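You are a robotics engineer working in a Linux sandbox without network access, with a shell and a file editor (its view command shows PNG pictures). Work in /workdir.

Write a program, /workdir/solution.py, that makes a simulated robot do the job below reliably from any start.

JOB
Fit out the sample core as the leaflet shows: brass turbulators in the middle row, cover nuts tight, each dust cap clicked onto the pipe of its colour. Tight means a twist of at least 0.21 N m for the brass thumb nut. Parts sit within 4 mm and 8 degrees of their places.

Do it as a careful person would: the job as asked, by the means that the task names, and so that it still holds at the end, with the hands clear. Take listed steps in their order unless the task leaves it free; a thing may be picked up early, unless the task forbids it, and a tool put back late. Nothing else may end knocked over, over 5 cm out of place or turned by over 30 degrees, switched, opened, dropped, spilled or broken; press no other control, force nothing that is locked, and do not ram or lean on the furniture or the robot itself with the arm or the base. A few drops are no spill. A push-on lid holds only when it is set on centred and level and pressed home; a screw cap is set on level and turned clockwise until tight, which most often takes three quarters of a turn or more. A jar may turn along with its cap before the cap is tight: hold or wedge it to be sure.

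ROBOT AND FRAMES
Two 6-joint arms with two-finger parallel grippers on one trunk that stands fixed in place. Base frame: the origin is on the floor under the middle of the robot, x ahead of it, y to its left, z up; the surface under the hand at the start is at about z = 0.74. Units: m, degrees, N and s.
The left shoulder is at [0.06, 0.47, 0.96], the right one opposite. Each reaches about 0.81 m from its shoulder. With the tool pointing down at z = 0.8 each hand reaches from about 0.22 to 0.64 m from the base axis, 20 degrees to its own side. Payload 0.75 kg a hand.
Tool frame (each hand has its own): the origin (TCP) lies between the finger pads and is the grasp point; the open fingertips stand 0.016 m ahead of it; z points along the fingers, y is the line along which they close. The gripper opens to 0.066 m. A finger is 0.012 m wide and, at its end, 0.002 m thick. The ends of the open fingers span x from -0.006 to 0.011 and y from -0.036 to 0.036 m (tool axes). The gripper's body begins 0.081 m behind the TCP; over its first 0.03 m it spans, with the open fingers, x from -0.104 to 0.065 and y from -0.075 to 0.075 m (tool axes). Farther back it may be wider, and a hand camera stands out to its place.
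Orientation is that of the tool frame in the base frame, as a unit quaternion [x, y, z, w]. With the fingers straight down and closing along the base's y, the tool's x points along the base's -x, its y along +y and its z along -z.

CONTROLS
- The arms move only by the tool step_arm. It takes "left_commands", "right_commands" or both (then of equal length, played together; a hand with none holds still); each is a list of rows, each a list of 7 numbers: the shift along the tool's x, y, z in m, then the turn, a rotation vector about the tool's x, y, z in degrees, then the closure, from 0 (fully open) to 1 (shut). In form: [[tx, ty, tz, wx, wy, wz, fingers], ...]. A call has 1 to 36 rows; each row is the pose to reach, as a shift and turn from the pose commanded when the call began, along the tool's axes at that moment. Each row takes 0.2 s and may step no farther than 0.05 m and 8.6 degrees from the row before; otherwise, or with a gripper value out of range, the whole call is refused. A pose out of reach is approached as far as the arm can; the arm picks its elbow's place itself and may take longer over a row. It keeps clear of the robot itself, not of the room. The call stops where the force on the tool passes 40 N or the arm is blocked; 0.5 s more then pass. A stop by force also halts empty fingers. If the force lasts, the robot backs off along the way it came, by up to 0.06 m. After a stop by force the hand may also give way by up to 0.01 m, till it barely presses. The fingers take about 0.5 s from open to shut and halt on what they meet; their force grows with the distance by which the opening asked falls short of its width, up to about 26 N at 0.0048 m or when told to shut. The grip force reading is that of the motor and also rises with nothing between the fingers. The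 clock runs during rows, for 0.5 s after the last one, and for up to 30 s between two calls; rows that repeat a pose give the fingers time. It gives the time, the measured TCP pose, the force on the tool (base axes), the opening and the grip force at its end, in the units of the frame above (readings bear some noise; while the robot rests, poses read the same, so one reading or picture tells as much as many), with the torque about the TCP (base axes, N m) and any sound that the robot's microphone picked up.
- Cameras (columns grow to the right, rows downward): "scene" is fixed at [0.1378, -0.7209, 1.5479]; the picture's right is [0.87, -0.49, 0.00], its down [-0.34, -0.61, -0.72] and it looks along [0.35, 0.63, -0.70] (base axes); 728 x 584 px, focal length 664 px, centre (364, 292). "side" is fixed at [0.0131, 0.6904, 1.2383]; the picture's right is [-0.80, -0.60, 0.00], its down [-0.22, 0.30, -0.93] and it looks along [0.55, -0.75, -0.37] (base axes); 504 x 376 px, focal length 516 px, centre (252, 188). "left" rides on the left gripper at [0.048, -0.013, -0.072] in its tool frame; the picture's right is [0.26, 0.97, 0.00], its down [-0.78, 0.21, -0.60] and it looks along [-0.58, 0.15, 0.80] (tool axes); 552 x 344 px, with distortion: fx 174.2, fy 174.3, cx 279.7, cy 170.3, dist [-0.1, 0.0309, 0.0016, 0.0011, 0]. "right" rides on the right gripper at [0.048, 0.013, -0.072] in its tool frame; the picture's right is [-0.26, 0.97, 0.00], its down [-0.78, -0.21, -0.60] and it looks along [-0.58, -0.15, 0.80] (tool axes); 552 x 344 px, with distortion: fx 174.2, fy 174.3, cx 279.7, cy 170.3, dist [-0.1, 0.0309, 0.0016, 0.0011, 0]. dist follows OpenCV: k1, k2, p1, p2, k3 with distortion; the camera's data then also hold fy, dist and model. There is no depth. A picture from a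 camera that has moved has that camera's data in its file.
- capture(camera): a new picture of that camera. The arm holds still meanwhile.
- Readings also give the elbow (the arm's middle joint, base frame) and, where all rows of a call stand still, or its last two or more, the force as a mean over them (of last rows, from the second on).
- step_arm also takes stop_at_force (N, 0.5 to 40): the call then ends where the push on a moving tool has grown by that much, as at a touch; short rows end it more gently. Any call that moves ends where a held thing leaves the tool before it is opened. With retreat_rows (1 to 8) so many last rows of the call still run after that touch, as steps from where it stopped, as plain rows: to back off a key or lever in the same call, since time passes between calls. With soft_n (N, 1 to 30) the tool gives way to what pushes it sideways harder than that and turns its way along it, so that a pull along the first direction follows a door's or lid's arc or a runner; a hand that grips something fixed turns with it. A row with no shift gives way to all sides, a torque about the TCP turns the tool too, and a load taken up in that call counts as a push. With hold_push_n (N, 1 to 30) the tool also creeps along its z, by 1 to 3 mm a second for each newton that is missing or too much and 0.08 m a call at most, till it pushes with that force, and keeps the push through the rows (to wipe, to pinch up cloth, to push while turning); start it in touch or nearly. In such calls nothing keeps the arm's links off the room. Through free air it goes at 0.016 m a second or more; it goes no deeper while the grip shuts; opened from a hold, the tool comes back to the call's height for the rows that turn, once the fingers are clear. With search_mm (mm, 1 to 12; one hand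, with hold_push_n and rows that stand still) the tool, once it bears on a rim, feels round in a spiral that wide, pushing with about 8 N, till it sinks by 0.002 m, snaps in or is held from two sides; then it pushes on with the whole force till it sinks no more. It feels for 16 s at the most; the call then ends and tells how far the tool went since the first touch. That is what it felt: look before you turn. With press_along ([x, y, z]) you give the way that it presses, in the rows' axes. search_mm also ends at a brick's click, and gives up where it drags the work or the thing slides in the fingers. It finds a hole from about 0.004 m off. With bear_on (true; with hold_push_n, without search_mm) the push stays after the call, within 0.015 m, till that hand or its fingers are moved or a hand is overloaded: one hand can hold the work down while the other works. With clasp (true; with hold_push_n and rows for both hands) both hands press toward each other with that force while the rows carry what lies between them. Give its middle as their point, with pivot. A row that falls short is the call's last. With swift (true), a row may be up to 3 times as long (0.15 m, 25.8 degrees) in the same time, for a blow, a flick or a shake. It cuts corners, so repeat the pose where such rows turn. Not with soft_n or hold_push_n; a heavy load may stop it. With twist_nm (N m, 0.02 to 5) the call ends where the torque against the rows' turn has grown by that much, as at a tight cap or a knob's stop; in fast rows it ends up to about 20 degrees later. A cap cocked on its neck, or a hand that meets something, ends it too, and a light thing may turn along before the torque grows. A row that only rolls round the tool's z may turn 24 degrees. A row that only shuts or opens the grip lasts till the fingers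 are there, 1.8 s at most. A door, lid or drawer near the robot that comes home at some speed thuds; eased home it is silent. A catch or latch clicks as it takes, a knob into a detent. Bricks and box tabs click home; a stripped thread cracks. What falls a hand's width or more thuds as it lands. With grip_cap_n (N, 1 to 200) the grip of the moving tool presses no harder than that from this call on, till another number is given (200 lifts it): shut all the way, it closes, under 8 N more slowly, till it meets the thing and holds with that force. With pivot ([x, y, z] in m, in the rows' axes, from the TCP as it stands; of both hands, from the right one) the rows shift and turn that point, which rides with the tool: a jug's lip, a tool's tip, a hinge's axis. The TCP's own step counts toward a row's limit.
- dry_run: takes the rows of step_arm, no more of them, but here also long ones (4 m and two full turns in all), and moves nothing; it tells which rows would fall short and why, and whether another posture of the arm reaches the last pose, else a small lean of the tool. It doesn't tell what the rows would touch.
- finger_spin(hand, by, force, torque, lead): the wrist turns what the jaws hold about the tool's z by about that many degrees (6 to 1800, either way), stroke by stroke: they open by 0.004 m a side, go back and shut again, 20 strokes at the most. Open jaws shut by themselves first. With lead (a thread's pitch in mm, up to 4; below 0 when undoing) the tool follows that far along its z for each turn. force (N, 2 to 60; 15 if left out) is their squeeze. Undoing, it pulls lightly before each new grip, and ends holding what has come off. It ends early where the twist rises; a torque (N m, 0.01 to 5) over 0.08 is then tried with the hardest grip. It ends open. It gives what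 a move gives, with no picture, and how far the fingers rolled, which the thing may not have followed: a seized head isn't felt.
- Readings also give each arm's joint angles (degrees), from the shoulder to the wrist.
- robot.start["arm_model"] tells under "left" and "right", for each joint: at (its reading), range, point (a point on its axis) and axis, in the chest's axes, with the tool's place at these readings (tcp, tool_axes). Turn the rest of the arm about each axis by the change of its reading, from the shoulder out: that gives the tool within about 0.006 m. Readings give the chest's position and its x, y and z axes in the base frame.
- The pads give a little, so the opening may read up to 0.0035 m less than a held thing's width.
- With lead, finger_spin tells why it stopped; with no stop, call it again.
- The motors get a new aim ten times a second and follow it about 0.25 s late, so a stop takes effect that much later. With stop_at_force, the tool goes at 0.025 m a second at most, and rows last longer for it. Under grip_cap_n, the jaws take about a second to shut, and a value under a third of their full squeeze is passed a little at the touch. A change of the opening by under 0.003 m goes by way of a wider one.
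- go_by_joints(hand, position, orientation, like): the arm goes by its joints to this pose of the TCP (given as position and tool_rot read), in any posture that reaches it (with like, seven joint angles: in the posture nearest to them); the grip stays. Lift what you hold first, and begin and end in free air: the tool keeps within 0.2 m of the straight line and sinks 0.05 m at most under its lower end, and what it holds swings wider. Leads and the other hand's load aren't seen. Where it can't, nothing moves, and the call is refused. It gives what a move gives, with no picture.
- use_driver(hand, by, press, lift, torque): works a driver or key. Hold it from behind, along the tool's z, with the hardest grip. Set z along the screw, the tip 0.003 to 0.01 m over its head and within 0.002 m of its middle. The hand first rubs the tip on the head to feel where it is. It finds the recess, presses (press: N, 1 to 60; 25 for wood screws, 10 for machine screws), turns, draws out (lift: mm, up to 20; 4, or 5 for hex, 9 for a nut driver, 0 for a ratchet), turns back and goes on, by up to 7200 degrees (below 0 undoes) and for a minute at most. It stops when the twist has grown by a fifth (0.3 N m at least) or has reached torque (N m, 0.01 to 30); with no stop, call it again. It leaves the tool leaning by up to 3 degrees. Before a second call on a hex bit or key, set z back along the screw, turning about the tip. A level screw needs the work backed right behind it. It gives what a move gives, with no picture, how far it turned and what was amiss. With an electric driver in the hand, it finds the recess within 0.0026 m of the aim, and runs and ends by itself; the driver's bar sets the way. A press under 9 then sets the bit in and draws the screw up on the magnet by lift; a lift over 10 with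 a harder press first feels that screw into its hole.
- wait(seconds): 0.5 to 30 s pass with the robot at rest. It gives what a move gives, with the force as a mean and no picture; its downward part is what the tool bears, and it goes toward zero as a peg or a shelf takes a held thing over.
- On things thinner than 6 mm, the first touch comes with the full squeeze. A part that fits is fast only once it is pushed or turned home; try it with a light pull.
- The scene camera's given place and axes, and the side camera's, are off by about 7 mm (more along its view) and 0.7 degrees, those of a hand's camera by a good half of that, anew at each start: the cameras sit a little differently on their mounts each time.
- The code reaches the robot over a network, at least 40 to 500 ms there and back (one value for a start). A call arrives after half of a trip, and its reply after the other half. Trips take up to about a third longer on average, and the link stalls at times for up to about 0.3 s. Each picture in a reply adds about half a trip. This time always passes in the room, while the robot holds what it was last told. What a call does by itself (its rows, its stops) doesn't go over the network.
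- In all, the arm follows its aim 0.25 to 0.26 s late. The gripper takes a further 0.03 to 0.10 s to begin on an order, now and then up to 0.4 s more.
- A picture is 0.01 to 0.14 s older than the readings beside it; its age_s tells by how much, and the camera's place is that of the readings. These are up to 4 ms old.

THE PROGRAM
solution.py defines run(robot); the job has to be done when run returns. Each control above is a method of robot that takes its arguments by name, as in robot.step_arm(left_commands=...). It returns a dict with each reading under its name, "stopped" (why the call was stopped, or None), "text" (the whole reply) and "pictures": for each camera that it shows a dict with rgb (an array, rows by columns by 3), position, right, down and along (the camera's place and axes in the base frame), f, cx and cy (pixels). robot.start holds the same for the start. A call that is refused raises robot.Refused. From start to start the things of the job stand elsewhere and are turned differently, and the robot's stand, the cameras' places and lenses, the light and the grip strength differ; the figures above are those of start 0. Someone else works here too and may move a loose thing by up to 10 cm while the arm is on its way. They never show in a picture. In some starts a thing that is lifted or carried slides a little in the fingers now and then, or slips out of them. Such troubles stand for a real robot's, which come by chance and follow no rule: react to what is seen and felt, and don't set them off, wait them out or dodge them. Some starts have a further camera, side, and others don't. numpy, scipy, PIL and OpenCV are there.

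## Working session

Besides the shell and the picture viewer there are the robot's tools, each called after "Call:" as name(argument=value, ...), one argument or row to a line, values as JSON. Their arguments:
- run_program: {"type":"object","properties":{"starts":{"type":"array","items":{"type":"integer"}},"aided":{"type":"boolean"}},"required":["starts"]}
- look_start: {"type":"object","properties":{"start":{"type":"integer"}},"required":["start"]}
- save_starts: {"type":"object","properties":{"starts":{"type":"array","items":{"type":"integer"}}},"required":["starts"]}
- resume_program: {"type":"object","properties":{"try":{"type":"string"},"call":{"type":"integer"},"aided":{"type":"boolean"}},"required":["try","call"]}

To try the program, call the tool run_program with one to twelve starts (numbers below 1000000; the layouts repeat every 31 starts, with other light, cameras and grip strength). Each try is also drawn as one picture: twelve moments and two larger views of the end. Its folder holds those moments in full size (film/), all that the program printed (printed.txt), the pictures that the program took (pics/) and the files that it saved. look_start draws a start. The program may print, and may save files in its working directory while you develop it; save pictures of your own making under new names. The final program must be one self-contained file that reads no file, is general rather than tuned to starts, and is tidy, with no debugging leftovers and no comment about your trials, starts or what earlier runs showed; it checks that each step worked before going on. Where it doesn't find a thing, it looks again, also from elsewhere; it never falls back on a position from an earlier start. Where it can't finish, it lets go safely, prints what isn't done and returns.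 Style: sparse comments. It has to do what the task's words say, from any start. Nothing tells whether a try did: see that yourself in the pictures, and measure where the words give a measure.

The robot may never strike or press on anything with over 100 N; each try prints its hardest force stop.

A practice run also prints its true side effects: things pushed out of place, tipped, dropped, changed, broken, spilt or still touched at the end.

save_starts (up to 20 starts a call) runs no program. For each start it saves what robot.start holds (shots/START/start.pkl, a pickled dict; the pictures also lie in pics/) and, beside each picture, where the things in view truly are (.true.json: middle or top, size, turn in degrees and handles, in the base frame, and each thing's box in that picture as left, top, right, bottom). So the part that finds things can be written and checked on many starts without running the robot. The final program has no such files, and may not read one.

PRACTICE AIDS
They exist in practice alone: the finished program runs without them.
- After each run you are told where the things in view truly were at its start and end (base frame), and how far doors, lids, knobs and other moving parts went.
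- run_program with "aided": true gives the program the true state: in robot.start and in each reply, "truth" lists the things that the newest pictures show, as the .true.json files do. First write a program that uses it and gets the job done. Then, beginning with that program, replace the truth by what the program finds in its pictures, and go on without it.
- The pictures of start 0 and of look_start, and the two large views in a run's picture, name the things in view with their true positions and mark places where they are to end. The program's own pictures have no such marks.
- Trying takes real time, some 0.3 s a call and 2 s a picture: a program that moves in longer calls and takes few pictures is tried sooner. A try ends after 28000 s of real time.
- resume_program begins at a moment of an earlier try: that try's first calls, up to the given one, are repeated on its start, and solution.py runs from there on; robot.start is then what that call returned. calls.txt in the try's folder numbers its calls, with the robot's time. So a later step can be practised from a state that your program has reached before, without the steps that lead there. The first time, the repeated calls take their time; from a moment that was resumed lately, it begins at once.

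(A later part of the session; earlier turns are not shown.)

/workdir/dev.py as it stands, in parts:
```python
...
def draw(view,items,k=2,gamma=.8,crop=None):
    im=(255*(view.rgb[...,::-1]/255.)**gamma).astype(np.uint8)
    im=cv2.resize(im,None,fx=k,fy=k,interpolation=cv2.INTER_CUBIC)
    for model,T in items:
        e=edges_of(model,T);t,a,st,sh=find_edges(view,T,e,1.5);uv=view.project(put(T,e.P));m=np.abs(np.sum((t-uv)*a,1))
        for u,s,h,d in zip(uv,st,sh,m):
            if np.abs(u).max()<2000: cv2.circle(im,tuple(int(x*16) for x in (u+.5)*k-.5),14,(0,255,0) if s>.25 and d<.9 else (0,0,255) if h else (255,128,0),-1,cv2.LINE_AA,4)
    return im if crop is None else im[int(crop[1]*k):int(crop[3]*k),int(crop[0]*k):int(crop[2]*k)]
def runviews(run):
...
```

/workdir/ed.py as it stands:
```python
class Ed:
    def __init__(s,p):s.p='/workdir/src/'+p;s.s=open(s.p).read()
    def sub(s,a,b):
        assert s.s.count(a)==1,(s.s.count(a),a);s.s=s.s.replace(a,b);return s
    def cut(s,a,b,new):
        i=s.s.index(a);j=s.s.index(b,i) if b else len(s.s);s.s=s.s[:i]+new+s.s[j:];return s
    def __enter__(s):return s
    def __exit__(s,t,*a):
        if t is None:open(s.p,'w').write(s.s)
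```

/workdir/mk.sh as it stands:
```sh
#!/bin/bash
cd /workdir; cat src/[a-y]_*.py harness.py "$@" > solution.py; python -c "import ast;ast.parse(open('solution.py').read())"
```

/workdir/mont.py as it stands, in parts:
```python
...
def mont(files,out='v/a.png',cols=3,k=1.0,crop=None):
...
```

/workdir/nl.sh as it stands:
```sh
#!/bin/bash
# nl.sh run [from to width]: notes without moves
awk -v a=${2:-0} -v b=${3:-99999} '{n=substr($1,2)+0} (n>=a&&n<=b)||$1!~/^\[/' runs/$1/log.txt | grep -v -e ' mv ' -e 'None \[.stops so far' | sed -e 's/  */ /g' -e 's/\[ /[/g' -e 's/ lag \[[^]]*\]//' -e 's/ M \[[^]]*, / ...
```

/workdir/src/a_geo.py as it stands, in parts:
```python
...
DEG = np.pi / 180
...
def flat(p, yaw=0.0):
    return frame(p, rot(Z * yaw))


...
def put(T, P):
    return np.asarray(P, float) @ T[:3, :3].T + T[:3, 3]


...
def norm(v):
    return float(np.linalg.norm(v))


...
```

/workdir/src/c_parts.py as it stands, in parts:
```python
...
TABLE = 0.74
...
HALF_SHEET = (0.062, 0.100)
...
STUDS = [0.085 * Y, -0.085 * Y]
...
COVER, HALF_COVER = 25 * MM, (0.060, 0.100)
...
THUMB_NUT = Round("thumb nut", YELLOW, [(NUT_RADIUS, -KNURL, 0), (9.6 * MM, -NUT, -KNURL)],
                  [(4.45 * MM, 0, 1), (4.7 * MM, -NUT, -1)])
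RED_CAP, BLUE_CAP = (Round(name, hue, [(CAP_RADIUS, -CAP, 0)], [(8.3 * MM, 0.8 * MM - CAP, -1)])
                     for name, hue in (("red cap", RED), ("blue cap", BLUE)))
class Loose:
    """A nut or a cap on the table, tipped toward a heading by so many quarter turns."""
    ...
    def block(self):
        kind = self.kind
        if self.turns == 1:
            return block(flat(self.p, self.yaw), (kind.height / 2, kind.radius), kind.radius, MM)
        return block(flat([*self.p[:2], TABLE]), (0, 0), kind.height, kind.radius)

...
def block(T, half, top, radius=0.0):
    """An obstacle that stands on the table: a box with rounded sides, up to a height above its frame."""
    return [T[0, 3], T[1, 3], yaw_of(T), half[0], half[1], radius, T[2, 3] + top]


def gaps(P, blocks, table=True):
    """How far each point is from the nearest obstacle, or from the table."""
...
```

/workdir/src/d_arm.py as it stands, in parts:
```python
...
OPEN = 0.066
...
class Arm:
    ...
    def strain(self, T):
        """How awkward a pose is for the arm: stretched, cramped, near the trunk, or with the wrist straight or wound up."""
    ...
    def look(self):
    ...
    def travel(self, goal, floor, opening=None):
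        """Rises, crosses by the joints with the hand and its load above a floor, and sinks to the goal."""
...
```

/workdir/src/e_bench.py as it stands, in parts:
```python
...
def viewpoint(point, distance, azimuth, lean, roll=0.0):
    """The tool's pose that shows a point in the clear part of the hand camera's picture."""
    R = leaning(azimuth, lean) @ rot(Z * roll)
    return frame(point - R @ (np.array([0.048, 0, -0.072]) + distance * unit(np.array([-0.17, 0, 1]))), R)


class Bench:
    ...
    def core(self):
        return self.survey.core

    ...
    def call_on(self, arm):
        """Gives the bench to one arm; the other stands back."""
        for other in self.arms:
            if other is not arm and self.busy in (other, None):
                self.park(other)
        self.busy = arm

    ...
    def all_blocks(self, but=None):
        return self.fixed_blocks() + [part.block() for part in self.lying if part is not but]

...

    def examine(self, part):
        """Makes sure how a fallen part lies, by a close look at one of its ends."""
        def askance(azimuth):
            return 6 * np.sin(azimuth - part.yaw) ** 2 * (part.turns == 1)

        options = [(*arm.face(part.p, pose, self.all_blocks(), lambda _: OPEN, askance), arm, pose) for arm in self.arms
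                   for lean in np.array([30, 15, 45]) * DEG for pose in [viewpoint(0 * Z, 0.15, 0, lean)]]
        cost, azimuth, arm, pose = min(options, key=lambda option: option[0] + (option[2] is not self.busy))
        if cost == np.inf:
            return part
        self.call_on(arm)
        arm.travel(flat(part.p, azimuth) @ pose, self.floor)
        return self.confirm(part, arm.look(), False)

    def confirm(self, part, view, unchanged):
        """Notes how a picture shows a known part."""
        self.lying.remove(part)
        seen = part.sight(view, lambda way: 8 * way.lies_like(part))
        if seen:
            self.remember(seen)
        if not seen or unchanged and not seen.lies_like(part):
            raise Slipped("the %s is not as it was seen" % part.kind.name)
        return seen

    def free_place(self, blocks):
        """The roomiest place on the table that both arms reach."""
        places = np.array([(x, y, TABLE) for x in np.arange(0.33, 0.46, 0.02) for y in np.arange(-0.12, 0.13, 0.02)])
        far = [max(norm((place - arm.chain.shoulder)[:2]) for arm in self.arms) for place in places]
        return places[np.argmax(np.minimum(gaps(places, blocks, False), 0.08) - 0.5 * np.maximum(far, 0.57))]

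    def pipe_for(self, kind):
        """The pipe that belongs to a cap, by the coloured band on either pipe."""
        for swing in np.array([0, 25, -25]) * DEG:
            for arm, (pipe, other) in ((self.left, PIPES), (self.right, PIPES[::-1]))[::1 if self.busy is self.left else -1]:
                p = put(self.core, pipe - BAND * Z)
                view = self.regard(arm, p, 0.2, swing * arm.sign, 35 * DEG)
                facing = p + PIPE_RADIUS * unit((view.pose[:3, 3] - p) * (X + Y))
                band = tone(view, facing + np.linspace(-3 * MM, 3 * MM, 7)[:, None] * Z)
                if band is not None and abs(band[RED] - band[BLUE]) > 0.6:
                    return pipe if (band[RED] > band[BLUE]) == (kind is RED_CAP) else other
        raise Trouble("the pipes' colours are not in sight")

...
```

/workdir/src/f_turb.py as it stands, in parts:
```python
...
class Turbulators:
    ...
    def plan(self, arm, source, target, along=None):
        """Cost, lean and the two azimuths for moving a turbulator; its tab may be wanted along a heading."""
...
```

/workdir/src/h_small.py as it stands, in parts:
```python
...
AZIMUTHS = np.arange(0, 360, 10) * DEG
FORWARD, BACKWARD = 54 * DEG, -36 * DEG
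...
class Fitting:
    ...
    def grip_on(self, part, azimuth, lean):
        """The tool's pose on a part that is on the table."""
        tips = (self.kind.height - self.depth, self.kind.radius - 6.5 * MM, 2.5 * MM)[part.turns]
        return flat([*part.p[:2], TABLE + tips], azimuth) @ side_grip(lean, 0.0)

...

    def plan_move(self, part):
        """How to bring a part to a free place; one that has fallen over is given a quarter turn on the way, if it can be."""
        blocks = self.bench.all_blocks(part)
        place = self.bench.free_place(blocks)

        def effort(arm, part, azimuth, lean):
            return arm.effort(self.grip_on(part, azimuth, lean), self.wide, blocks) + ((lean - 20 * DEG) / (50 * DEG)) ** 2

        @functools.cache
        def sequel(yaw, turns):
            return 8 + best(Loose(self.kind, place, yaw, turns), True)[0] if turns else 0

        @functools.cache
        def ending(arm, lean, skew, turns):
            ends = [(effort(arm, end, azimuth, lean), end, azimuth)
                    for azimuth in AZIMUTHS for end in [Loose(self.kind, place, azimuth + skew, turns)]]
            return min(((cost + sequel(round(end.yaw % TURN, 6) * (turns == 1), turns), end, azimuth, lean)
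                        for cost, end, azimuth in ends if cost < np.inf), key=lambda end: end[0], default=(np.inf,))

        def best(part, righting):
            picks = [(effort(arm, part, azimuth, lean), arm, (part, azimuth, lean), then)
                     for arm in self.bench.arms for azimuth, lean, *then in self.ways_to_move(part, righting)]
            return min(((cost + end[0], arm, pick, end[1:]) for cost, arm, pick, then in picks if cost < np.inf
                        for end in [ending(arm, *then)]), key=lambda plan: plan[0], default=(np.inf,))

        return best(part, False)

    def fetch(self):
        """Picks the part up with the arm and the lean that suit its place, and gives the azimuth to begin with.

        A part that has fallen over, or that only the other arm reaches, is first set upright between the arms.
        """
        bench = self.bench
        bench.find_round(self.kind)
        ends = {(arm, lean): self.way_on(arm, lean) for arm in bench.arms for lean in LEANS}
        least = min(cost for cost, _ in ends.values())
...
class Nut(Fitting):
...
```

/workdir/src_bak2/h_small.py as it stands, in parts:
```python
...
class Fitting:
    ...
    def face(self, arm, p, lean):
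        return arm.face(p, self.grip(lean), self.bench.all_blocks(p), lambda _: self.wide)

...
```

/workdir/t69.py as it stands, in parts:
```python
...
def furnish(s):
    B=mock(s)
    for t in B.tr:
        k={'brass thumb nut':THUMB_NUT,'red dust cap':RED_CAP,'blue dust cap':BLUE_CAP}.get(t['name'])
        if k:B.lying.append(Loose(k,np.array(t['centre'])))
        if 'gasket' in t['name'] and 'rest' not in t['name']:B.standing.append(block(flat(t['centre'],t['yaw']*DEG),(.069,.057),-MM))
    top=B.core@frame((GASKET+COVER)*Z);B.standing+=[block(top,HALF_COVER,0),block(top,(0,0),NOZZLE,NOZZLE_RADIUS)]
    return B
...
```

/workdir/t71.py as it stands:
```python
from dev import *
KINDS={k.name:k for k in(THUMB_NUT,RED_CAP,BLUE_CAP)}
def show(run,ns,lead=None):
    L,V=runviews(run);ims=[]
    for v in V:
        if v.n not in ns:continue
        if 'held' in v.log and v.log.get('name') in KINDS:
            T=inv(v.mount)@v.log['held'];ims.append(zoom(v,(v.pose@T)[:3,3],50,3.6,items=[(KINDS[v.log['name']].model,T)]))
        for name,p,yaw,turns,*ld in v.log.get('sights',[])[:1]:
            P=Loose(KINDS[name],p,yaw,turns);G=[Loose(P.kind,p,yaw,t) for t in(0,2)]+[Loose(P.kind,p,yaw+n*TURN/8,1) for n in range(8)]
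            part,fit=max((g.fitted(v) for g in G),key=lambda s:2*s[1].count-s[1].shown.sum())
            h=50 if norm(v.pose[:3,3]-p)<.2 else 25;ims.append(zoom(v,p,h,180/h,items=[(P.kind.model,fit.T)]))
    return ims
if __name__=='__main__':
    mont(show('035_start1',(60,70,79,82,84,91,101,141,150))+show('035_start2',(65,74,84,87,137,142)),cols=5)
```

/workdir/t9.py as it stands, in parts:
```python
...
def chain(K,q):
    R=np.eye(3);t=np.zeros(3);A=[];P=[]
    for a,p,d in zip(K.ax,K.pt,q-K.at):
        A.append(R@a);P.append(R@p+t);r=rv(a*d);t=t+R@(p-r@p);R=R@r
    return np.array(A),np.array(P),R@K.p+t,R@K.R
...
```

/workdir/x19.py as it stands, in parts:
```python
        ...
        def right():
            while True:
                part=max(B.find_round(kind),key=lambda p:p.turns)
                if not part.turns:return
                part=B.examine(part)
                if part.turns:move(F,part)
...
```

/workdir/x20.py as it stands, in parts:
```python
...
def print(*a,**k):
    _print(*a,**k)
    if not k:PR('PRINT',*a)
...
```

```bash
cd /workdir; cat > t74.py <<'E'
from t69 import *
B=furnish(0);B.lying=[];part=Loose(THUMB_NUT,np.array([.312,-.365,0]),0,2);B.lying=[part]
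F=Nut(B,THUMB_NUT,STUDS[0]);print(F.plan_move(part)[:3]);bl=B.all_blocks(part)
for lean in np.linspace(BACKWARD,FORWARD,11):
    print('%4.0f'%(lean/DEG),' '.join('%3s'%('%.0f'%c if c<99 else '.') for az in AZIMUTHS for c in [B.right.effort(F.grip_on(part,az,lean),F.wide,bl)]))
for lean in np.linspace(BACKWARD,FORWARD,11):
    print('%4.0f'%(lean/DEG),' '.join('%3s'%('%.0f'%c if c<99 else '.') for az in AZIMUTHS for c in [B.right.strain(F.grip_on(part,az,lean))]))
E
python t74.py
```

```text
(np.float64(12.168293877551099), <dev.Arm object at 0x7fe0bafaa0d0>, (<dev.Loose object at 0x7fe0bafa62c0>, np.float64(0.8726646259971648), -0.6283185307179586))
 -36   3   3   3   3   3   1   1   1   1   1   1   1   1   1   .   .   .   .   .   .   .   .   .   .   6   4   2   1   1   1   1   1   1   1   1   3
 -27   1   1   1   1   1   1   1   1   1   1   1   1   1   1   5   .   .   .   .   .   .   .   .   6   4   3   2   1   1   1   1   1   1   1   1   1
 -18   1   1   1   1   1   1   1   1   1   1   1   1   1   1   2   6   .   .   .   .   .  20  13   8   5   3   2   1   1   1   1   1   1   1   1   1
  -9   1   1   1   1   1   1   1   1   1   1   1   1   1   1   1   2   4   5   5   9   .   .   5   4   3   2   1   1   1   1   1   1   1   1   1   1
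   0   1   1   1   1   1   1   1   1   1   1   1   1   1   1   1   1   1   1   3   .   .   .   4   2   1   1   1   1   1   1   1   1   1   1   1   1
   9   4   4   5   4   4   3   2   2   1   1   1   1   1   1   1   1   1   3   5   .   .   .   .   4   2   1   1   1   1   1   1   1   1   1   2   3
  18  10  14  18  16  12   8   5   3   2   1   1   1   1   1   1   2   3   4   .   .   .   .   .   5   3   2   1   1   1   1   1   1   1   2   4   6
  27   7  12  19  16  10   7   5   3   2   1   1   1   1   1   2   3   4   5   .   .   .   .   .   .   4   3   2   2   1   1   1   1   1   3   4   6
  36   .   .   .   .  12   8   .   7   4   3   2   2   2   2   3   3   4   .   .   .   .   .   .   .   .   4   3   3   2   2   2   2   5   .   .   .
  45   .   .   .   .   .  15   .   .   .   5   4   3   3   3   4   4   5   .   .   .   .   .   .   .   .   5   4   3   3   3   3   6   .   .   .   .
  54   .   .   .   .   .   .   .   .   .   .   .   5   4   4   4   5   .   .   .   .   .   .   .   .   .   5   4   4   4   4   5   .   .   .   .   .
 -36   0   0   0   0   0   0   0   0   0   0   0   0   0   1   .   .   .   .   .   .   .   .   .   .   5   3   1   0   0   0   0   0   0   0   0   0
 -27   0   0   0   0   0   0   0   0   0   0   0   0   0   0   4   .   .   .   .   .   .   .   .   5   4   2   1   0   0   0   0   0   0   0   0   0
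 -18   0   0   0   0   0   0   0   0   0   0   0   0   0   0   1   5   .   .   .   .   .  19  12   7   4   2   1   0   0   0   0   0   0   0   0   0
  -9   0   0   0   0   0   0   0   0   0   0   0   0   0   0   0   1   3   4   5   8   .   .   4   3   2   1   1   0   0   0   0   0   0   0   0   0
   0   0   0   0   0   0   0   0   0   0   0   0   0   0   0   0   0   0   0   2   .   .   .   4   1   0   0   0   0   0   0   0   0   0   0   0   0
   9   3   3   4   4   3   2   2   1   0   0   0   0   0   0   0   0   1   2   4   .   .   .   .   3   1   0   0   0   0   0   0   0   0   1   1   2
  18   9  13  17  15  11   7   4   2   1   0   0   0   0   0   0   1   2   3   .   .   .   .   .   4   3   1   0   0   0   0   0   0   1   1   3   5
  27   6   7   8   8   6   7   4   2   1   0   0   0   0   1   1   2   3   4   .   .   .   .   .   .   4   2   1   1   0   0   0   0   1   2   3   5
  36   .   .   .   .  10   7   .   6   3   2   1   1   1   2   2   3   4   .   .   .   .   .   .   .   .   3   2   2   1   1   1   1   5   .   .   .
  45   .   .   .   .   .  10   .   .   .   4   3   2   2   2   3   3   4   .   .   .   .   .   .   .   .   4   3   3   2   2   3   5   .   .   .   .
  54   .   .   .   .   .   .   .   .   .   .   .   4   3   3   4   4   .   .   .   .   .   .   .   .   .   4   4   3   3   4   4   .   .   .   .   .
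```

```bash
cd /workdir; cat > t74.py <<'E'
from t69 import *
B=furnish(0);part=Loose(THUMB_NUT,np.array([.312,-.365,0]),0,2);B.lying=[part,Loose(THUMB_NUT,np.array([.367,-.046,0])),Loose(RED_CAP,np.array([.33,.04,0])),Loose(BLUE_CAP,np.array([.442,.129,0]))]
F=Nut(B,THUMB_NUT,STUDS[0]);bl=B.all_blocks(part);print(F.plan_move(part)[:3],B.free_place(bl),B.core[:3,3])
B.standing=[block(flat([.502,-.328,.758],-75*DEG+90*DEG),HALF_SHEET,0),block(flat([.675,-.349,.765],-6*DEG),HALF_COVER,0)];bl=B.all_blocks(part);print(F.plan_move(part)[:3],B.free_place(bl),B.core[:3,3])
E
python t74.py
```

```text
(np.float64(inf), <dev.Arm object at 0x7f47696a60d0>, (<dev.Loose object at 0x7f47696a22c0>, np.float64(0.0), -0.6283185307179586)) [0.41 0.02 0.74] [ 0.54 -0.07  0.81]
(np.float64(inf), <dev.Arm object at 0x7f47696a60d0>, (<dev.Loose object at 0x7f47696a22c0>, np.float64(0.0), np.float64(-0.47123889803846897))) [0.41 0.02 0.74] [ 0.54 -0.07  0.81]
```

```bash
cd /workdir; python - <<'E'
from ed import Ed
with Ed('e_bench.py') as e:
    e.cut('    def examine(self, part):','    def confirm(','''    def examine(self, part):
        """Makes sure how a fallen part lies, by a close and unobstructed look at one of its ends."""
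        def drawback(eye, azimuth):
            line = put(flat(part.p, azimuth), np.linspace(0.2, 1, 17)[:, None] * eye)
            hidden = gaps(line, self.all_blocks(part), False, True).min() < 0.012
            return 6 * np.sin(azimuth - part.yaw) ** 2 * (part.turns == 1) + 30 * hidden

        options = [(*arm.face(part.p, pose, self.all_blocks(), lambda _: OPEN,
                              functools.partial(drawback, (pose @ arm.mount)[:3, 3])), arm, pose) for arm in self.arms
                   for lean in np.array([30, 15, 45]) * DEG for pose in [viewpoint(0 * Z, 0.15, 0, lean)]]
        cost, azimuth, arm, pose = min(options, key=lambda option: option[0] + (option[2] is not self.busy))
        if cost > 30:
            return part
        self.call_on(arm)
        arm.travel(flat(part.p, azimuth) @ pose, self.floor)
        return self.confirm(part, arm.look(), False)

'''.replace("gaps(line, self.all_blocks(part), False, True)","gaps(line, self.all_blocks(part))"))
    e.cut('    def free_place(self, blocks):','    def pipe_for','''    def free_places(self, blocks):
        """The roomiest places on the table that both arms reach."""
        places = np.array([(x, y, TABLE) for x in np.arange(0.29, 0.48, 0.02) for y in np.arange(-0.16, 0.17, 0.02)])
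        far = [max(norm((place - arm.chain.shoulder)[:2]) for arm in self.arms) for place in places]
        merit = np.minimum(gaps(places, blocks, False), 0.08) - 0.5 * np.maximum(far, 0.57)
        for _ in range(4):
            place = places[merit.argmax()]
            merit[np.linalg.norm(places - place, axis=1) < 0.06] = -np.inf
            yield place

''')
with Ed('h_small.py') as e:
    e.sub('''    def plan_move(self, part):
        """How to bring a part to a free place; one that has fallen over is given a quarter turn on the way, if it can be."""
        blocks = self.bench.all_blocks(part)
        place = self.bench.free_place(blocks)

''','''    def plan_move_to(self, part, place, blocks):
        """How to bring a part to a place; one that has fallen over is given a quarter turn on the way, if it can be."""
''')
    e.sub('''        return best(part, False)
''','''        return best(part, False)

    def plan_move(self, part):
        blocks, plans = self.bench.all_blocks(part), []
        for place in [*self.bench.free_places(blocks)] + [part.p] * (part.turns > 0):
            plans.append(self.plan_move_to(part, place, blocks))
            if plans[-1][0] < 8 + 8 * part.turns:
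                break
        return min(plans, key=lambda plan: plan[0])
''')
E
cat > t74.py <<'E'
from t69 import *
B=furnish(0);part=Loose(THUMB_NUT,np.array([.312,-.365,0]),0,2);B.lying=[part,Loose(THUMB_NUT,np.array([.367,-.046,0])),Loose(RED_CAP,np.array([.33,.04,0])),Loose(BLUE_CAP,np.array([.442,.129,0]))]
F=Nut(B,THUMB_NUT,STUDS[0]);bl=B.all_blocks(part);t0=time.time();p=F.plan_move(part);print(p[0],p[3][0].p,p[3][0].turns,time.time()-t0,list(B.free_places(bl)))
E
python t74.py; (python t69.py 0 > o0.txt & python t69.py 1 > o1.txt; wait); cat o0.txt o1.txt | grep -c .; cat o0.txt o1.txt | grep FAIL; cat o0.txt o1.txt | awk '{print NF}' | sort -n | uniq -c;  cat o0.txt o1.txt | awk '{print $NF}' | sort -n | tail -3
```

```text
12.182952732192406 [ 0.29 -0.04  0.75] 1 0.7007951736450195 [array([ 0.29, -0.04,  0.74]), array([0.41, 0.02, 0.74]), array([ 0.29, -0.12,  0.74]), array([0.29, 0.12, 0.74])]
0Traceback (most recent call last):
  File "/workdir/t69.py", line 19, in <module>
    pl=F.plan_move(part)
  File "/workdir/src/h_small.py", line 115, in plan_move
    for place in [*self.bench.free_places(blocks)] + [part.p] * (part.turns > 0):
                                                     ~~~~~~~~~^~~~~~~~~~~~~~~~~~
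TypeError: can't multiply sequence by non-int of type 'numpy.bool'
Traceback (most recent call last):
  File "/workdir/t69.py", line 19, in <module>
    pl=F.plan_move(part)
  File "/workdir/src/h_small.py", line 115, in plan_move
    for place in [*self.bench.free_places(blocks)] + [part.p] * (part.turns > 0):
                                                     ~~~~~~~~~^~~~~~~~~~~~~~~~~~
TypeError: can't multiply sequence by non-int of type 'numpy.bool'
```

```bash
cd /workdir; python - <<'E'
from ed import Ed
with Ed('h_small.py') as e:
    e.sub("[*self.bench.free_places(blocks)] + [part.p] * (part.turns > 0):","[*self.bench.free_places(blocks)] + ([part.p] if part.turns else []):")
E
(python t69.py 0 > o0.txt & python t69.py 1 > o1.txt; wait); cat o0.txt o1.txt | grep -c .; cat o0.txt o1.txt | grep FAIL; cat o0.txt o1.txt | awk '{print NF}' | sort -n | uniq -c;  cat o0.txt o1.txt | awk '{print $NF}' | sort -n | tail -3
```

```text
93
4 thu (559 -2) t2 room 12 FAIL 1.1s
10 red (515 103) t1 room 19 FAIL 0.1s
24 thu (548 -251) t2 room 8 FAIL 1.6s
9 red (479 94) t1 room 14 FAIL 0.2s
21 thu (491 -77) t1 room 19 FAIL 0.2s
      5 9
     24 13
     64 18
1.9s
1.9s
1.9s
```

```bash
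cd /workdir; ./mk.sh x12.py x20.py
```

```text
(no output)
```

Call:
run_program(
  starts=[0,25,30,8],
  aided=true,
)

```text
start 0: the program ran to its end; ended at 1530 s after 767 calls; force stops 0; side effects: none; picture: runs/039_start0/film.png
truly, at the start (base frame, m): steel turbulator middle [0.429, 0.25, 0.786], turned -86.0 degrees; steel turbulator middle [0.447, 0.172, 0.786], turned -77.0 degrees; steel turbulator middle [0.473, 0.261, 0.786], turned -68.0 degrees; steel turbulator middle [0.483, 0.222, 0.786], turned -86.0 degrees; steel turbulator middle [0.527, 0.232, 0.786], turned -77.0 degrees; steel turbulator middle [0.537, 0.194, 0.786], turned -68.0 degrees; steel turbulator middle [0.563, 0.282, 0.786], turned -86.0 degrees; steel turbulator middle [0.572, 0.243, 0.786], turned -77.0 degrees; brass turbulator middle [0.438, 0.211, 0.786], turned -68.0 degrees; brass turbulator middle [0.492, 0.183, 0.786], turned -86.0 degrees; brass turbulator middle [0.518, 0.271, 0.786], turned -77.0 degrees; header gasket middle [0.502, -0.328, 0.757], turned -75.0 degrees; header cover middle [0.675, -0.349, 0.765], turned -96.0 degrees; brass thumb nut middle [0.377, -0.04, 0.747], turned -120.0 degrees; brass thumb nut middle [0.282, -0.318, 0.747], turned -72.0 degrees; red dust cap middle [0.322, -0.043, 0.748], turned -20.0 degrees
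truly, at the end (base frame, m): steel turbulator middle [0.567, -0.051, 0.788], turned -63.0 degrees; steel turbulator middle [0.503, -0.088, 0.788], turned -67.0 degrees; steel turbulator middle [0.567, -0.088, 0.788], turned -66.0 degrees; steel turbulator middle [0.566, -0.013, 0.788], turned -55.0 degrees; steel turbulator middle [0.502, -0.013, 0.788], turned -63.0 degrees; steel turbulator middle [0.502, -0.05, 0.788], turned -55.0 degrees; steel turbulator middle [0.567, -0.128, 0.788], turned 88.0 degrees; steel turbulator middle [0.502, -0.126, 0.788], turned -69.0 degrees; brass turbulator middle [0.534, -0.031, 0.788], turned -40.0 degrees; brass turbulator middle [0.534, -0.07, 0.788], turned -103.0 degrees; brass turbulator middle [0.535, -0.108, 0.788], turned -66.0 degrees; header gasket middle [0.535, -0.07, 0.813], turned -90.0 degrees; header cover middle [0.536, -0.069, 0.839], turned -90.0 degrees; brass thumb nut middle [0.535, -0.155, 0.847], turned -111.0 degrees; brass thumb nut middle [0.535, 0.015, 0.847], turned -130.0 degrees; red dust cap middle [0.535, 0.065, 0.811], turned 2.0 degrees
Trying again: a part slipped from the right hand
The core is fitted out.

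start 25: the program ran to its end; ended at 1785 s after 800 calls; force stops 0; side effects: none; picture: runs/039_start25/film.png
truly, at the start (base frame, m): steel turbulator middle [0.464, 0.305, 0.786], turned -93.0 degrees; steel turbulator middle [0.472, 0.226, 0.786], turned -84.0 degrees; steel turbulator middle [0.509, 0.31, 0.786], turned -75.0 degrees; steel turbulator middle [0.513, 0.27, 0.786], turned -93.0 degrees; steel turbulator middle [0.559, 0.275, 0.786], turned -84.0 degrees; steel turbulator middle [0.563, 0.235, 0.786], turned -75.0 degrees; steel turbulator middle [0.601, 0.319, 0.786], turned -93.0 degrees; steel turbulator middle [0.605, 0.279, 0.786], turned -84.0 degrees; brass turbulator middle [0.468, 0.265, 0.786], turned -75.0 degrees; brass turbulator middle [0.517, 0.23, 0.786], turned -93.0 degrees; brass turbulator middle [0.555, 0.315, 0.786], turned -84.0 degrees; header gasket middle [0.557, -0.317, 0.757], turned -102.0 degrees; header cover middle [0.734, -0.293, 0.765], turned -93.0 degrees; brass thumb nut middle [0.291, -0.086, 0.747], turned -125.0 degrees; brass thumb nut middle [0.478, -0.156, 0.747], turned -121.0 degrees; red dust cap middle [0.398, 0.036, 0.748], turned 58.0 degrees
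truly, at the end (base frame, m): steel turbulator middle [0.566, -0.077, 0.788], turned -69.0 degrees; steel turbulator middle [0.566, 0.037, 0.788], turned -41.0 degrees; steel turbulator middle [0.566, -0.038, 0.788], turned -61.0 degrees; steel turbulator middle [0.503, -0.076, 0.788], turned -65.0 degrees; steel turbulator middle [0.502, -0.038, 0.788], turned -59.0 degrees; steel turbulator middle [0.502, 0.037, 0.788], turned -59.0 degrees; brass turbulator middle [0.534, -0.059, 0.788], turned -74.0 degrees; brass turbulator middle [0.535, -0.019, 0.788], turned -64.0 degrees; brass turbulator middle [0.535, 0.019, 0.788], turned -40.0 degrees; header gasket middle [0.535, -0.02, 0.813], turned -90.0 degrees; header cover middle [0.536, -0.019, 0.839], turned -90.0 degrees; brass thumb nut middle [0.535, -0.105, 0.847], turned -162.0 degrees; brass thumb nut middle [0.535, 0.065, 0.847], turned -67.0 degrees; red dust cap middle [0.535, 0.115, 0.811], turned 62.0 degrees; blue dust cap middle [0.534, 0.14, 0.748], turned -114.0 degrees; turbulator stand middle [0.534, 0.275, 0.775], turned -85.0 degrees
Trying again: a part slipped from the right hand
Trying again: the thumb nut is not as it was seen
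Trying again: the blue cap is not as it was seen
Trying again: the blue cap is not as it was seen
Trying again: the blue cap is not as it was seen
Trying again: the blue cap is not as it was seen
Trying again: the blue cap is not as it was seen
Trying again: the blue cap is not as it was seen
Trying again: the blue cap is not as it was seen
blue cap: the blue cap is not as it was seen
Not done: blue cap

start 30: the program ran to its end; ended at 2052 s after 914 calls; force stops 0; side effects: none; picture: runs/039_start30/film.png
truly, at the start (base frame, m): steel turbulator middle [0.406, 0.191, 0.786], turned -85.0 degrees; steel turbulator middle [0.426, 0.113, 0.786], turned -76.0 degrees; steel turbulator middle [0.45, 0.202, 0.786], turned -67.0 degrees; steel turbulator middle [0.46, 0.163, 0.786], turned -85.0 degrees; steel turbulator middle [0.505, 0.175, 0.786], turned -76.0 degrees; steel turbulator middle [0.515, 0.136, 0.786], turned -67.0 degrees; steel turbulator middle [0.539, 0.225, 0.786], turned -85.0 degrees; steel turbulator middle [0.549, 0.186, 0.786], turned -76.0 degrees; brass turbulator middle [0.416, 0.152, 0.786], turned -67.0 degrees; brass turbulator middle [0.47, 0.125, 0.786], turned -85.0 degrees; brass turbulator middle [0.495, 0.214, 0.786], turned -76.0 degrees; header gasket middle [0.542, -0.379, 0.757], turned -97.0 degrees; header cover middle [0.701, -0.37, 0.765], turned -85.0 degrees; brass thumb nut middle [0.474, -0.106, 0.747], turned -110.0 degrees; brass thumb nut middle [0.489, -0.24, 0.747], turned -76.0 degrees; red dust cap middle [0.464, -0.043, 0.748], turned -101.0 degrees
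truly, at the end (base frame, m): steel turbulator middle [0.618, -0.05, 0.788], turned -71.0 degrees; steel turbulator middle [0.554, -0.049, 0.788], turned -63.0 degrees; steel turbulator middle [0.617, -0.012, 0.788], turned -56.0 degrees; steel turbulator middle [0.554, -0.088, 0.788], turned -66.0 degrees; steel turbulator middle [0.552, -0.127, 0.788], turned 59.0 degrees; steel turbulator middle [0.617, -0.127, 0.788], turned -16.0 degrees; steel turbulator middle [0.617, -0.088, 0.788], turned 55.0 degrees; brass turbulator middle [0.584, -0.031, 0.788], turned -43.0 degrees; brass turbulator middle [0.584, -0.07, 0.788], turned -31.0 degrees; header gasket middle [0.585, -0.07, 0.813], turned -90.0 degrees; header cover middle [0.586, -0.07, 0.839], turned -90.0 degrees; brass thumb nut middle [0.585, -0.155, 0.847], turned -67.0 degrees; brass thumb nut middle [0.585, 0.015, 0.847], turned -150.0 degrees; red dust cap middle [0.585, 0.065, 0.811], turned -84.0 degrees; blue dust cap middle [0.585, -0.205, 0.811], turned -131.0 degrees; gasket rest middle [0.542, -0.379, 0.748], turned -97.0 degrees
Trying again: the cover has moved
Trying again: a part slipped from the left hand
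The core is fitted out.

start 8: the program ran to its end; ended at 1649 s after 782 calls; force stops 0; side effects: none; picture: runs/039_start8/film.png
truly, at the start (base frame, m): steel turbulator middle [0.476, 0.223, 0.786], turned -104.0 degrees; steel turbulator middle [0.468, 0.143, 0.786], turned -95.0 degrees; steel turbulator middle [0.522, 0.219, 0.786], turned -86.0 degrees; steel turbulator middle [0.518, 0.179, 0.786], turned -104.0 degrees; steel turbulator middle [0.564, 0.174, 0.786], turned -95.0 degrees; steel turbulator middle [0.56, 0.135, 0.786], turned -86.0 degrees; steel turbulator middle [0.613, 0.21, 0.786], turned -104.0 degrees; steel turbulator middle [0.609, 0.17, 0.786], turned -95.0 degrees; brass turbulator middle [0.472, 0.183, 0.786], turned -86.0 degrees; brass turbulator middle [0.514, 0.139, 0.786], turned -104.0 degrees; brass turbulator middle [0.567, 0.214, 0.786], turned -95.0 degrees; header gasket middle [0.496, -0.367, 0.757], turned -91.0 degrees; header cover middle [0.75, -0.349, 0.765], turned -98.0 degrees; brass thumb nut middle [0.416, -0.112, 0.747], turned -35.0 degrees; brass thumb nut middle [0.563, -0.231, 0.747], turned -108.0 degrees; red dust cap middle [0.468, -0.079, 0.748], turned -103.0 degrees
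truly, at the end (base frame, m): steel turbulator middle [0.617, -0.128, 0.788], turned -13.0 degrees; steel turbulator middle [0.554, -0.127, 0.788], turned 59.0 degrees; steel turbulator middle [0.616, -0.09, 0.788], turned 60.0 degrees; steel turbulator middle [0.615, -0.051, 0.788], turned -60.0 degrees; steel turbulator middle [0.552, -0.089, 0.788], turned -63.0 degrees; steel turbulator middle [0.552, -0.05, 0.788], turned -63.0 degrees; steel turbulator middle [0.616, -0.012, 0.788], turned -55.0 degrees; steel turbulator middle [0.551, -0.012, 0.788], turned -64.0 degrees; brass turbulator middle [0.585, -0.109, 0.788], turned 15.0 degrees; brass turbulator middle [0.584, -0.032, 0.788], turned -38.0 degrees; brass turbulator middle [0.584, -0.069, 0.788], turned -31.0 degrees; header gasket middle [0.585, -0.069, 0.813], turned -90.0 degrees; header cover middle [0.586, -0.069, 0.839], turned -90.0 degrees; brass thumb nut middle [0.585, 0.015, 0.847], turned -18.0 degrees; brass thumb nut middle [0.585, -0.155, 0.847], turned -65.0 degrees; red dust cap middle [0.585, 0.065, 0.811], turned -82.0 degrees
The core is fitted out.
```

```bash
cd /workdir; ./nl.sh 039_start25 0 900 190 | grep -v "MOVE\|BLADE\|TAB\|NOTE" | grep -n "blue\|TROUBLE\|PRINT\|DONE\|PUT\|PICK" | head -70
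```

```text
7:[253] SIGHT blue cap [563.72 -160.25] d 0.36 [-27 -39 -15 -23 -11 -13 -3 -15 -9 -21] None []
13:[255] SIGHT blue cap [561.43 -136.87] d 0.38 [-25 -13 -19 -13 -1 -9 -3 -1 -11 -7] None []
15:[258] SIGHT blue cap [533.5 133.74] d 0.33 [47 31 29 25 11 25 41 11 23 9] t0 yaw 0 [-3.49 0.26] []
24:[291] DONE Gasket t 525.0 []
34:[335] DONE Cover t 603.8 []
35:[335] PICK thumb nut right [281.68 -88.38 749.75] t0 yaw -0 lean 9 az 55
41:[468] DONE Nut t 960.8 []
42:[468] PICK thumb nut right [468.49 -161.42 749.75] t0 yaw 0 lean 18 az 40
44:[478] PUT [290. -40. 749.75] t0 yaw 0 lean 18 az 0
46:[480] TROUBLE Slipped('a part slipped from the right hand')
47:[482] PRINT Trying again: a part slipped from the right hand
49:[484] SIGHT blue cap [563.72 -162.25] d 0.36 [-27 -35 -25 -11 -9 -11 -5 -19 -11 -7] None []
51:[486] PICK thumb nut right [484.85 -212.74 745.25] t2 yaw 0 lean -36 az 250
53:[496] PUT [290. -40. 753.8] t1 yaw 80 lean 54 az 80
56:[508] TROUBLE Slipped('the thumb nut is not as it was seen')
57:[510] PRINT Trying again: the thumb nut is not as it was seen
59:[512] SIGHT blue cap [563.72 -162.25] d 0.36 [-33 -37 -31 -7 -11 -7 -3 -23 -9 -7] None []
61:[514] PICK thumb nut left [299.12 -39.11 753.8 ] t1 yaw 79 lean -36 az 79
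63:[523] PUT [290. -40. 749.75] t0 yaw -130 lean 54 az 230
65:[533] PICK thumb nut left [290. -40. 749.75] t0 yaw 230 lean 39 az -96
72:[678] DONE Nut t 1518.9 []
73:[680] PICK red cap left [389.38 31.9 748.5 ] t0 yaw 0 lean 15 az -53
78:[709] DONE Cap t 1561.5 []
79:[711] PICK blue cap left [530.01 134. 748.5 ] t0 yaw 0 lean -9 az 100
80:[713] SIGHT blue cap [530.01 134. ] d 0.14 [-29 -23 -19 -9 -9 -9 -23 -3 -1 -21] None [([535, 115, 811], 62.0, 0)]
81:[713] TROUBLE Slipped('the blue cap is not as it was seen')
82:[715] PRINT Trying again: the blue cap is not as it was seen
83:[718] SIGHT blue cap [563.72 -160.25] d 0.36 [-33 -33 -29 -5 -9 -23 -3 -7 -7 -17] None []
84:[723] SIGHT blue cap [531.5 133.74] d 0.33 [47 31 27 27 21 11 43 21 21 7] t0 yaw 0 [-1.62 0.09] [([535, 115, 811], 62.0, 0)]
85:[723] PICK blue cap left [529.88 133.83 748.5 ] t0 yaw 0 lean -9 az 100
86:[725] SIGHT blue cap [529.88 133.83] d 0.14 [-1 -11 -23 -5 -7 -19 -27 -3 -15 -23] None [([535, 115, 811], 62.0, 0)]
87:[725] TROUBLE Slipped('the blue cap is not as it was seen')
88:[727] PRINT Trying again: the blue cap is not as it was seen
89:[730] SIGHT blue cap [563.72 -160.25] d 0.36 [-25 -39 -17 -5 -9 -17 -3 -15 -9 -7] None []
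90:[735] SIGHT blue cap [531.5 133.74] d 0.33 [47 31 29 25 15 13 47 15 23 23] t0 yaw -0 [-1.52 0.19] [([535, 115, 811], 62.0, 0)]
91:[735] PICK blue cap left [529.97 133.93 748.5 ] t0 yaw -0 lean -9 az 100
92:[737] SIGHT blue cap [529.97 133.93] d 0.14 [3 -9 -25 3 -7 -15 -23 -17 -21 -15] None [([535, 115, 811], 62.0, 0)]
93:[737] TROUBLE Slipped('the blue cap is not as it was seen')
94:[739] PRINT Trying again: the blue cap is not as it was seen
95:[742] SIGHT blue cap [563.72 -162.25] d 0.36 [-31 -35 -31 -19 -7 -13 -5 -19 -9 -5] None []
96:[747] SIGHT blue cap [529.5 133.74] d 0.33 [47 31 31 15 21 13 47 17 17 -13] t0 yaw 0 [0.1 0.37] [([535, 115, 811], 62.0, 0)]
97:[747] PICK blue cap left [529.59 134.1 748.5 ] t0 yaw 0 lean -9 az 100
98:[749] SIGHT blue cap [529.59 134.1 ] d 0.14 [5 -7 -19 -5 -13 -13 -27 -7 -15 -17] None [([535, 115, 811], 62.0, 0)]
99:[749] TROUBLE Slipped('the blue cap is not as it was seen')
100:[751] PRINT Trying again: the blue cap is not as it was seen
101:[754] SIGHT blue cap [563.72 -160.25] d 0.36 [-25 -33 -19 -5 -7 -13 -3 -13 -9 -13] None []
102:[759] SIGHT blue cap [531.5 133.74] d 0.33 [47 31 35 -9 17 7 47 19 17 -9] t0 yaw 0 [-2.21 0.27] [([535, 115, 811], 62.0, 0)]
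103:[759] PICK blue cap left [529.29 134. 748.5 ] t0 yaw 0 lean -9 az 100
104:[761] SIGHT blue cap [529.29 134. ] d 0.14 [3 -11 -23 -11 -11 -21 -17 -19 -9 -17] None [([535, 115, 811], 62.0, 0)]
105:[761] TROUBLE Slipped('the blue cap is not as it was seen')
106:[763] PRINT Trying again: the blue cap is not as it was seen
107:[766] SIGHT blue cap [563.72 -160.25] d 0.36 [-25 -37 -19 -19 -9 -7 -7 -15 -5 -11] None []
108:[771] SIGHT blue cap [531.5 133.74] d 0.33 [47 31 25 23 17 23 41 15 21 9] t0 yaw 0 [-1.49 0.11] [([535, 115, 811], 62.0, 0)]
109:[771] PICK blue cap left [530.01 133.85 748.5 ] t0 yaw 0 lean -9 az 100
110:[773] SIGHT blue cap [530.01 133.85] d 0.14 [1 -11 -23 -3 -15 -27 -17 -3 -15 -19] None [([535, 115, 811], 62.0, 0)]
111:[773] TROUBLE Slipped('the blue cap is not as it was seen')
112:[775] PRINT Trying again: the blue cap is not as it was seen
113:[778] SIGHT blue cap [563.72 -160.25] d 0.36 [-25 -29 -29 -5 -7 -23 -1 -19 -5 -3] None []
114:[783] SIGHT blue cap [529.5 133.74] d 0.33 [47 31 29 -11 23 11 47 23 11 -15] t0 yaw 0 [0.46 0.27] [([535, 115, 811], 62.0, 0)]
115:[783] PICK blue cap left [529.96 134.01 748.5 ] t0 yaw 0 lean -9 az 100
116:[785] SIGHT blue cap [529.96 134.01] d 0.14 [3 -9 -27 1 -17 -21 -31 -1 -7 -19] None [([535, 115, 811], 62.0, 0)]
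117:[785] TROUBLE Slipped('the blue cap is not as it was seen')
118:[787] PRINT Trying again: the blue cap is not as it was seen
119:[790] SIGHT blue cap [563.72 -160.25] d 0.36 [-27 -37 -31 -5 -9 -11 -3 -13 -9 -5] None []
120:[795] SIGHT blue cap [531.5 133.74] d 0.34 [47 31 27 23 13 13 43 7 15 27] t0 yaw 0 [-1.45 0.15] [([535, 115, 811], 62.0, 0)]
121:[795] PICK blue cap left [530.05 133.88 748.5 ] t0 yaw 0 lean -9 az 100
122:[797] SIGHT blue cap [530.05 133.88] d 0.14 [-5 -39 -15 -11 3 -15 -19 -11 -15 -17] None [([535, 115, 811], 62.0, 0)]
123:[797] TROUBLE Slipped('the blue cap is not as it was seen')
124:[799] PRINT blue cap: the blue cap is not as it was seen
125:[800] PRINT Not done: blue cap
```

View /workdir/runs/039_start25/film.png

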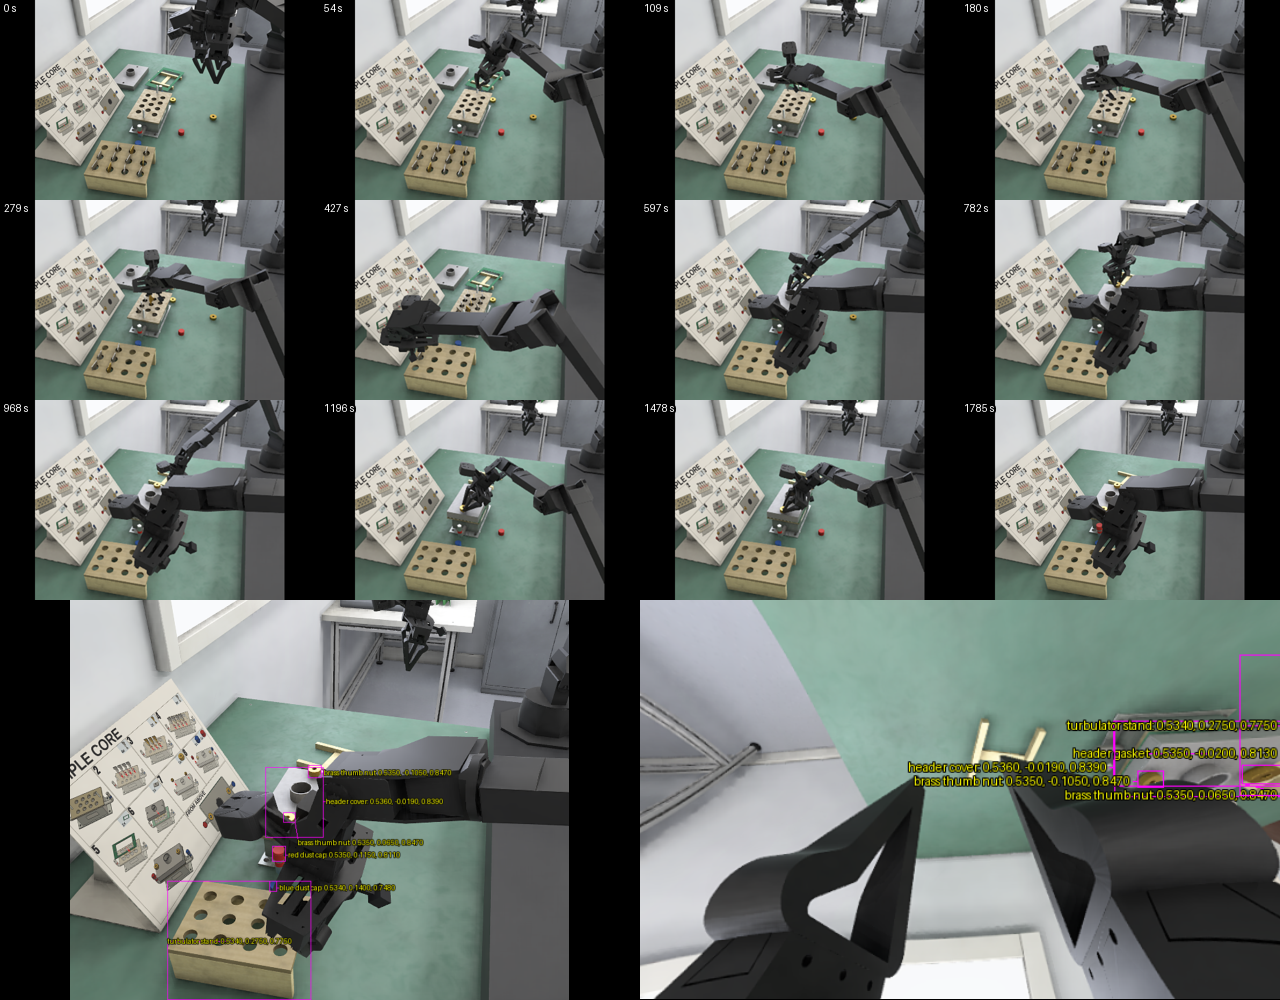

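```bash
cd /workdir; python - <<'E'
from t71 import *
L,V=runviews('039_start25')
ims=[draw(v,[],1.6) for v in V if v.n in(713,723,508,484)]
mont(ims,cols=2)
E
./nl.sh 039_start25 476 535 190 | grep -v "None \[\]"
```

```text
[478] PUT [290. -40. 749.75] t0 yaw 0 lean 18 az 0
[479] >> step_arm stopped in row 9 (right hand): the held thing left the tool; the comma
[480] TROUBLE Slipped('a part slipped from the right hand')
[482] PRINT Trying again: a part slipped from the right hand
[484] SIGHT thumb nut [477.72 -208.25] d 0.30 [29 60 35 17 16 32 42 28 1 24] t2 yaw 0 [6.46 -3.86] [([495, -207, 747], 153.0, 180)]
[486] SIGHT thumb nut [484.18 -212.11] d 0.16 [19 51 -25 -23 -15 -26 -17 -14 -17 -49] t2 yaw 0 [0.67 -0.63] [([495, -207, 747], 153.0, 180)]
[486] PICK thumb nut right [484.85 -212.74 745.25] t2 yaw 0 lean -36 az 250
[489] SIGHT thumb nut [484.85 -212.74] d 0.14 [37 43 -22 -22 -26 -27 -26 -20 -30 -19] t2 yaw 0 [-0.24 0.38] [([495, -207, 747], 153.0, 180)]
[496] PUT [290. -40. 753.8] t1 yaw 80 lean 54 az 80
[499] HOVER [287.5 -51.38 760.91] [0.22 0.09 0.02 0.03 0.25 -0. ] [(34, 0.74), (36, 0.77)]
[508] SIGHT thumb nut [290. -40.] d 0.15 [-13 -41 9 -37 -24 -26 10 0 -35 -7] None [([308, -39, 754], -10.0, 90)]
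[508] TROUBLE Slipped('the thumb nut is not as it was seen')
[510] PRINT Trying again: the thumb nut is not as it was seen
[512] SIGHT thumb nut [299.72 -36.25] d 0.27 [9 -3 4 56 52 20 -7 -7 27 -4] t1 yaw 79 [-0.35 -2.49] [([308, -39, 754], -10.0, 90)]
[514] SIGHT thumb nut [299.37 -38.74] d 0.16 [-9 -33 38 19 -37 -30 7 -20 -14 -9] t1 yaw 79 [-0.25 -0.37] [([308, -39, 754], -10.0, 90)]
[514] PICK thumb nut left [299.12 -39.11 753.8 ] t1 yaw 79 lean -36 az 79
[517] SIGHT thumb nut [299.12 -39.11] d 0.14 [-21 -29 44 38 -25 -14 -16 -13 -13 42] t1 yaw 79 [2.32 0.23] [([308, -39, 754], -10.0, 90)]
[523] PUT [290. -40. 749.75] t0 yaw -130 lean 54 az 230
[526] HOVER [295.07 -32.65 757.67] [0.01 -0.14 -1.41 -0.06 -0.17 -0. ] [(29, 0.85), (31, 0.91)]
[533] PICK thumb nut left [290. -40. 749.75] t0 yaw 230 lean 39 az -96
```

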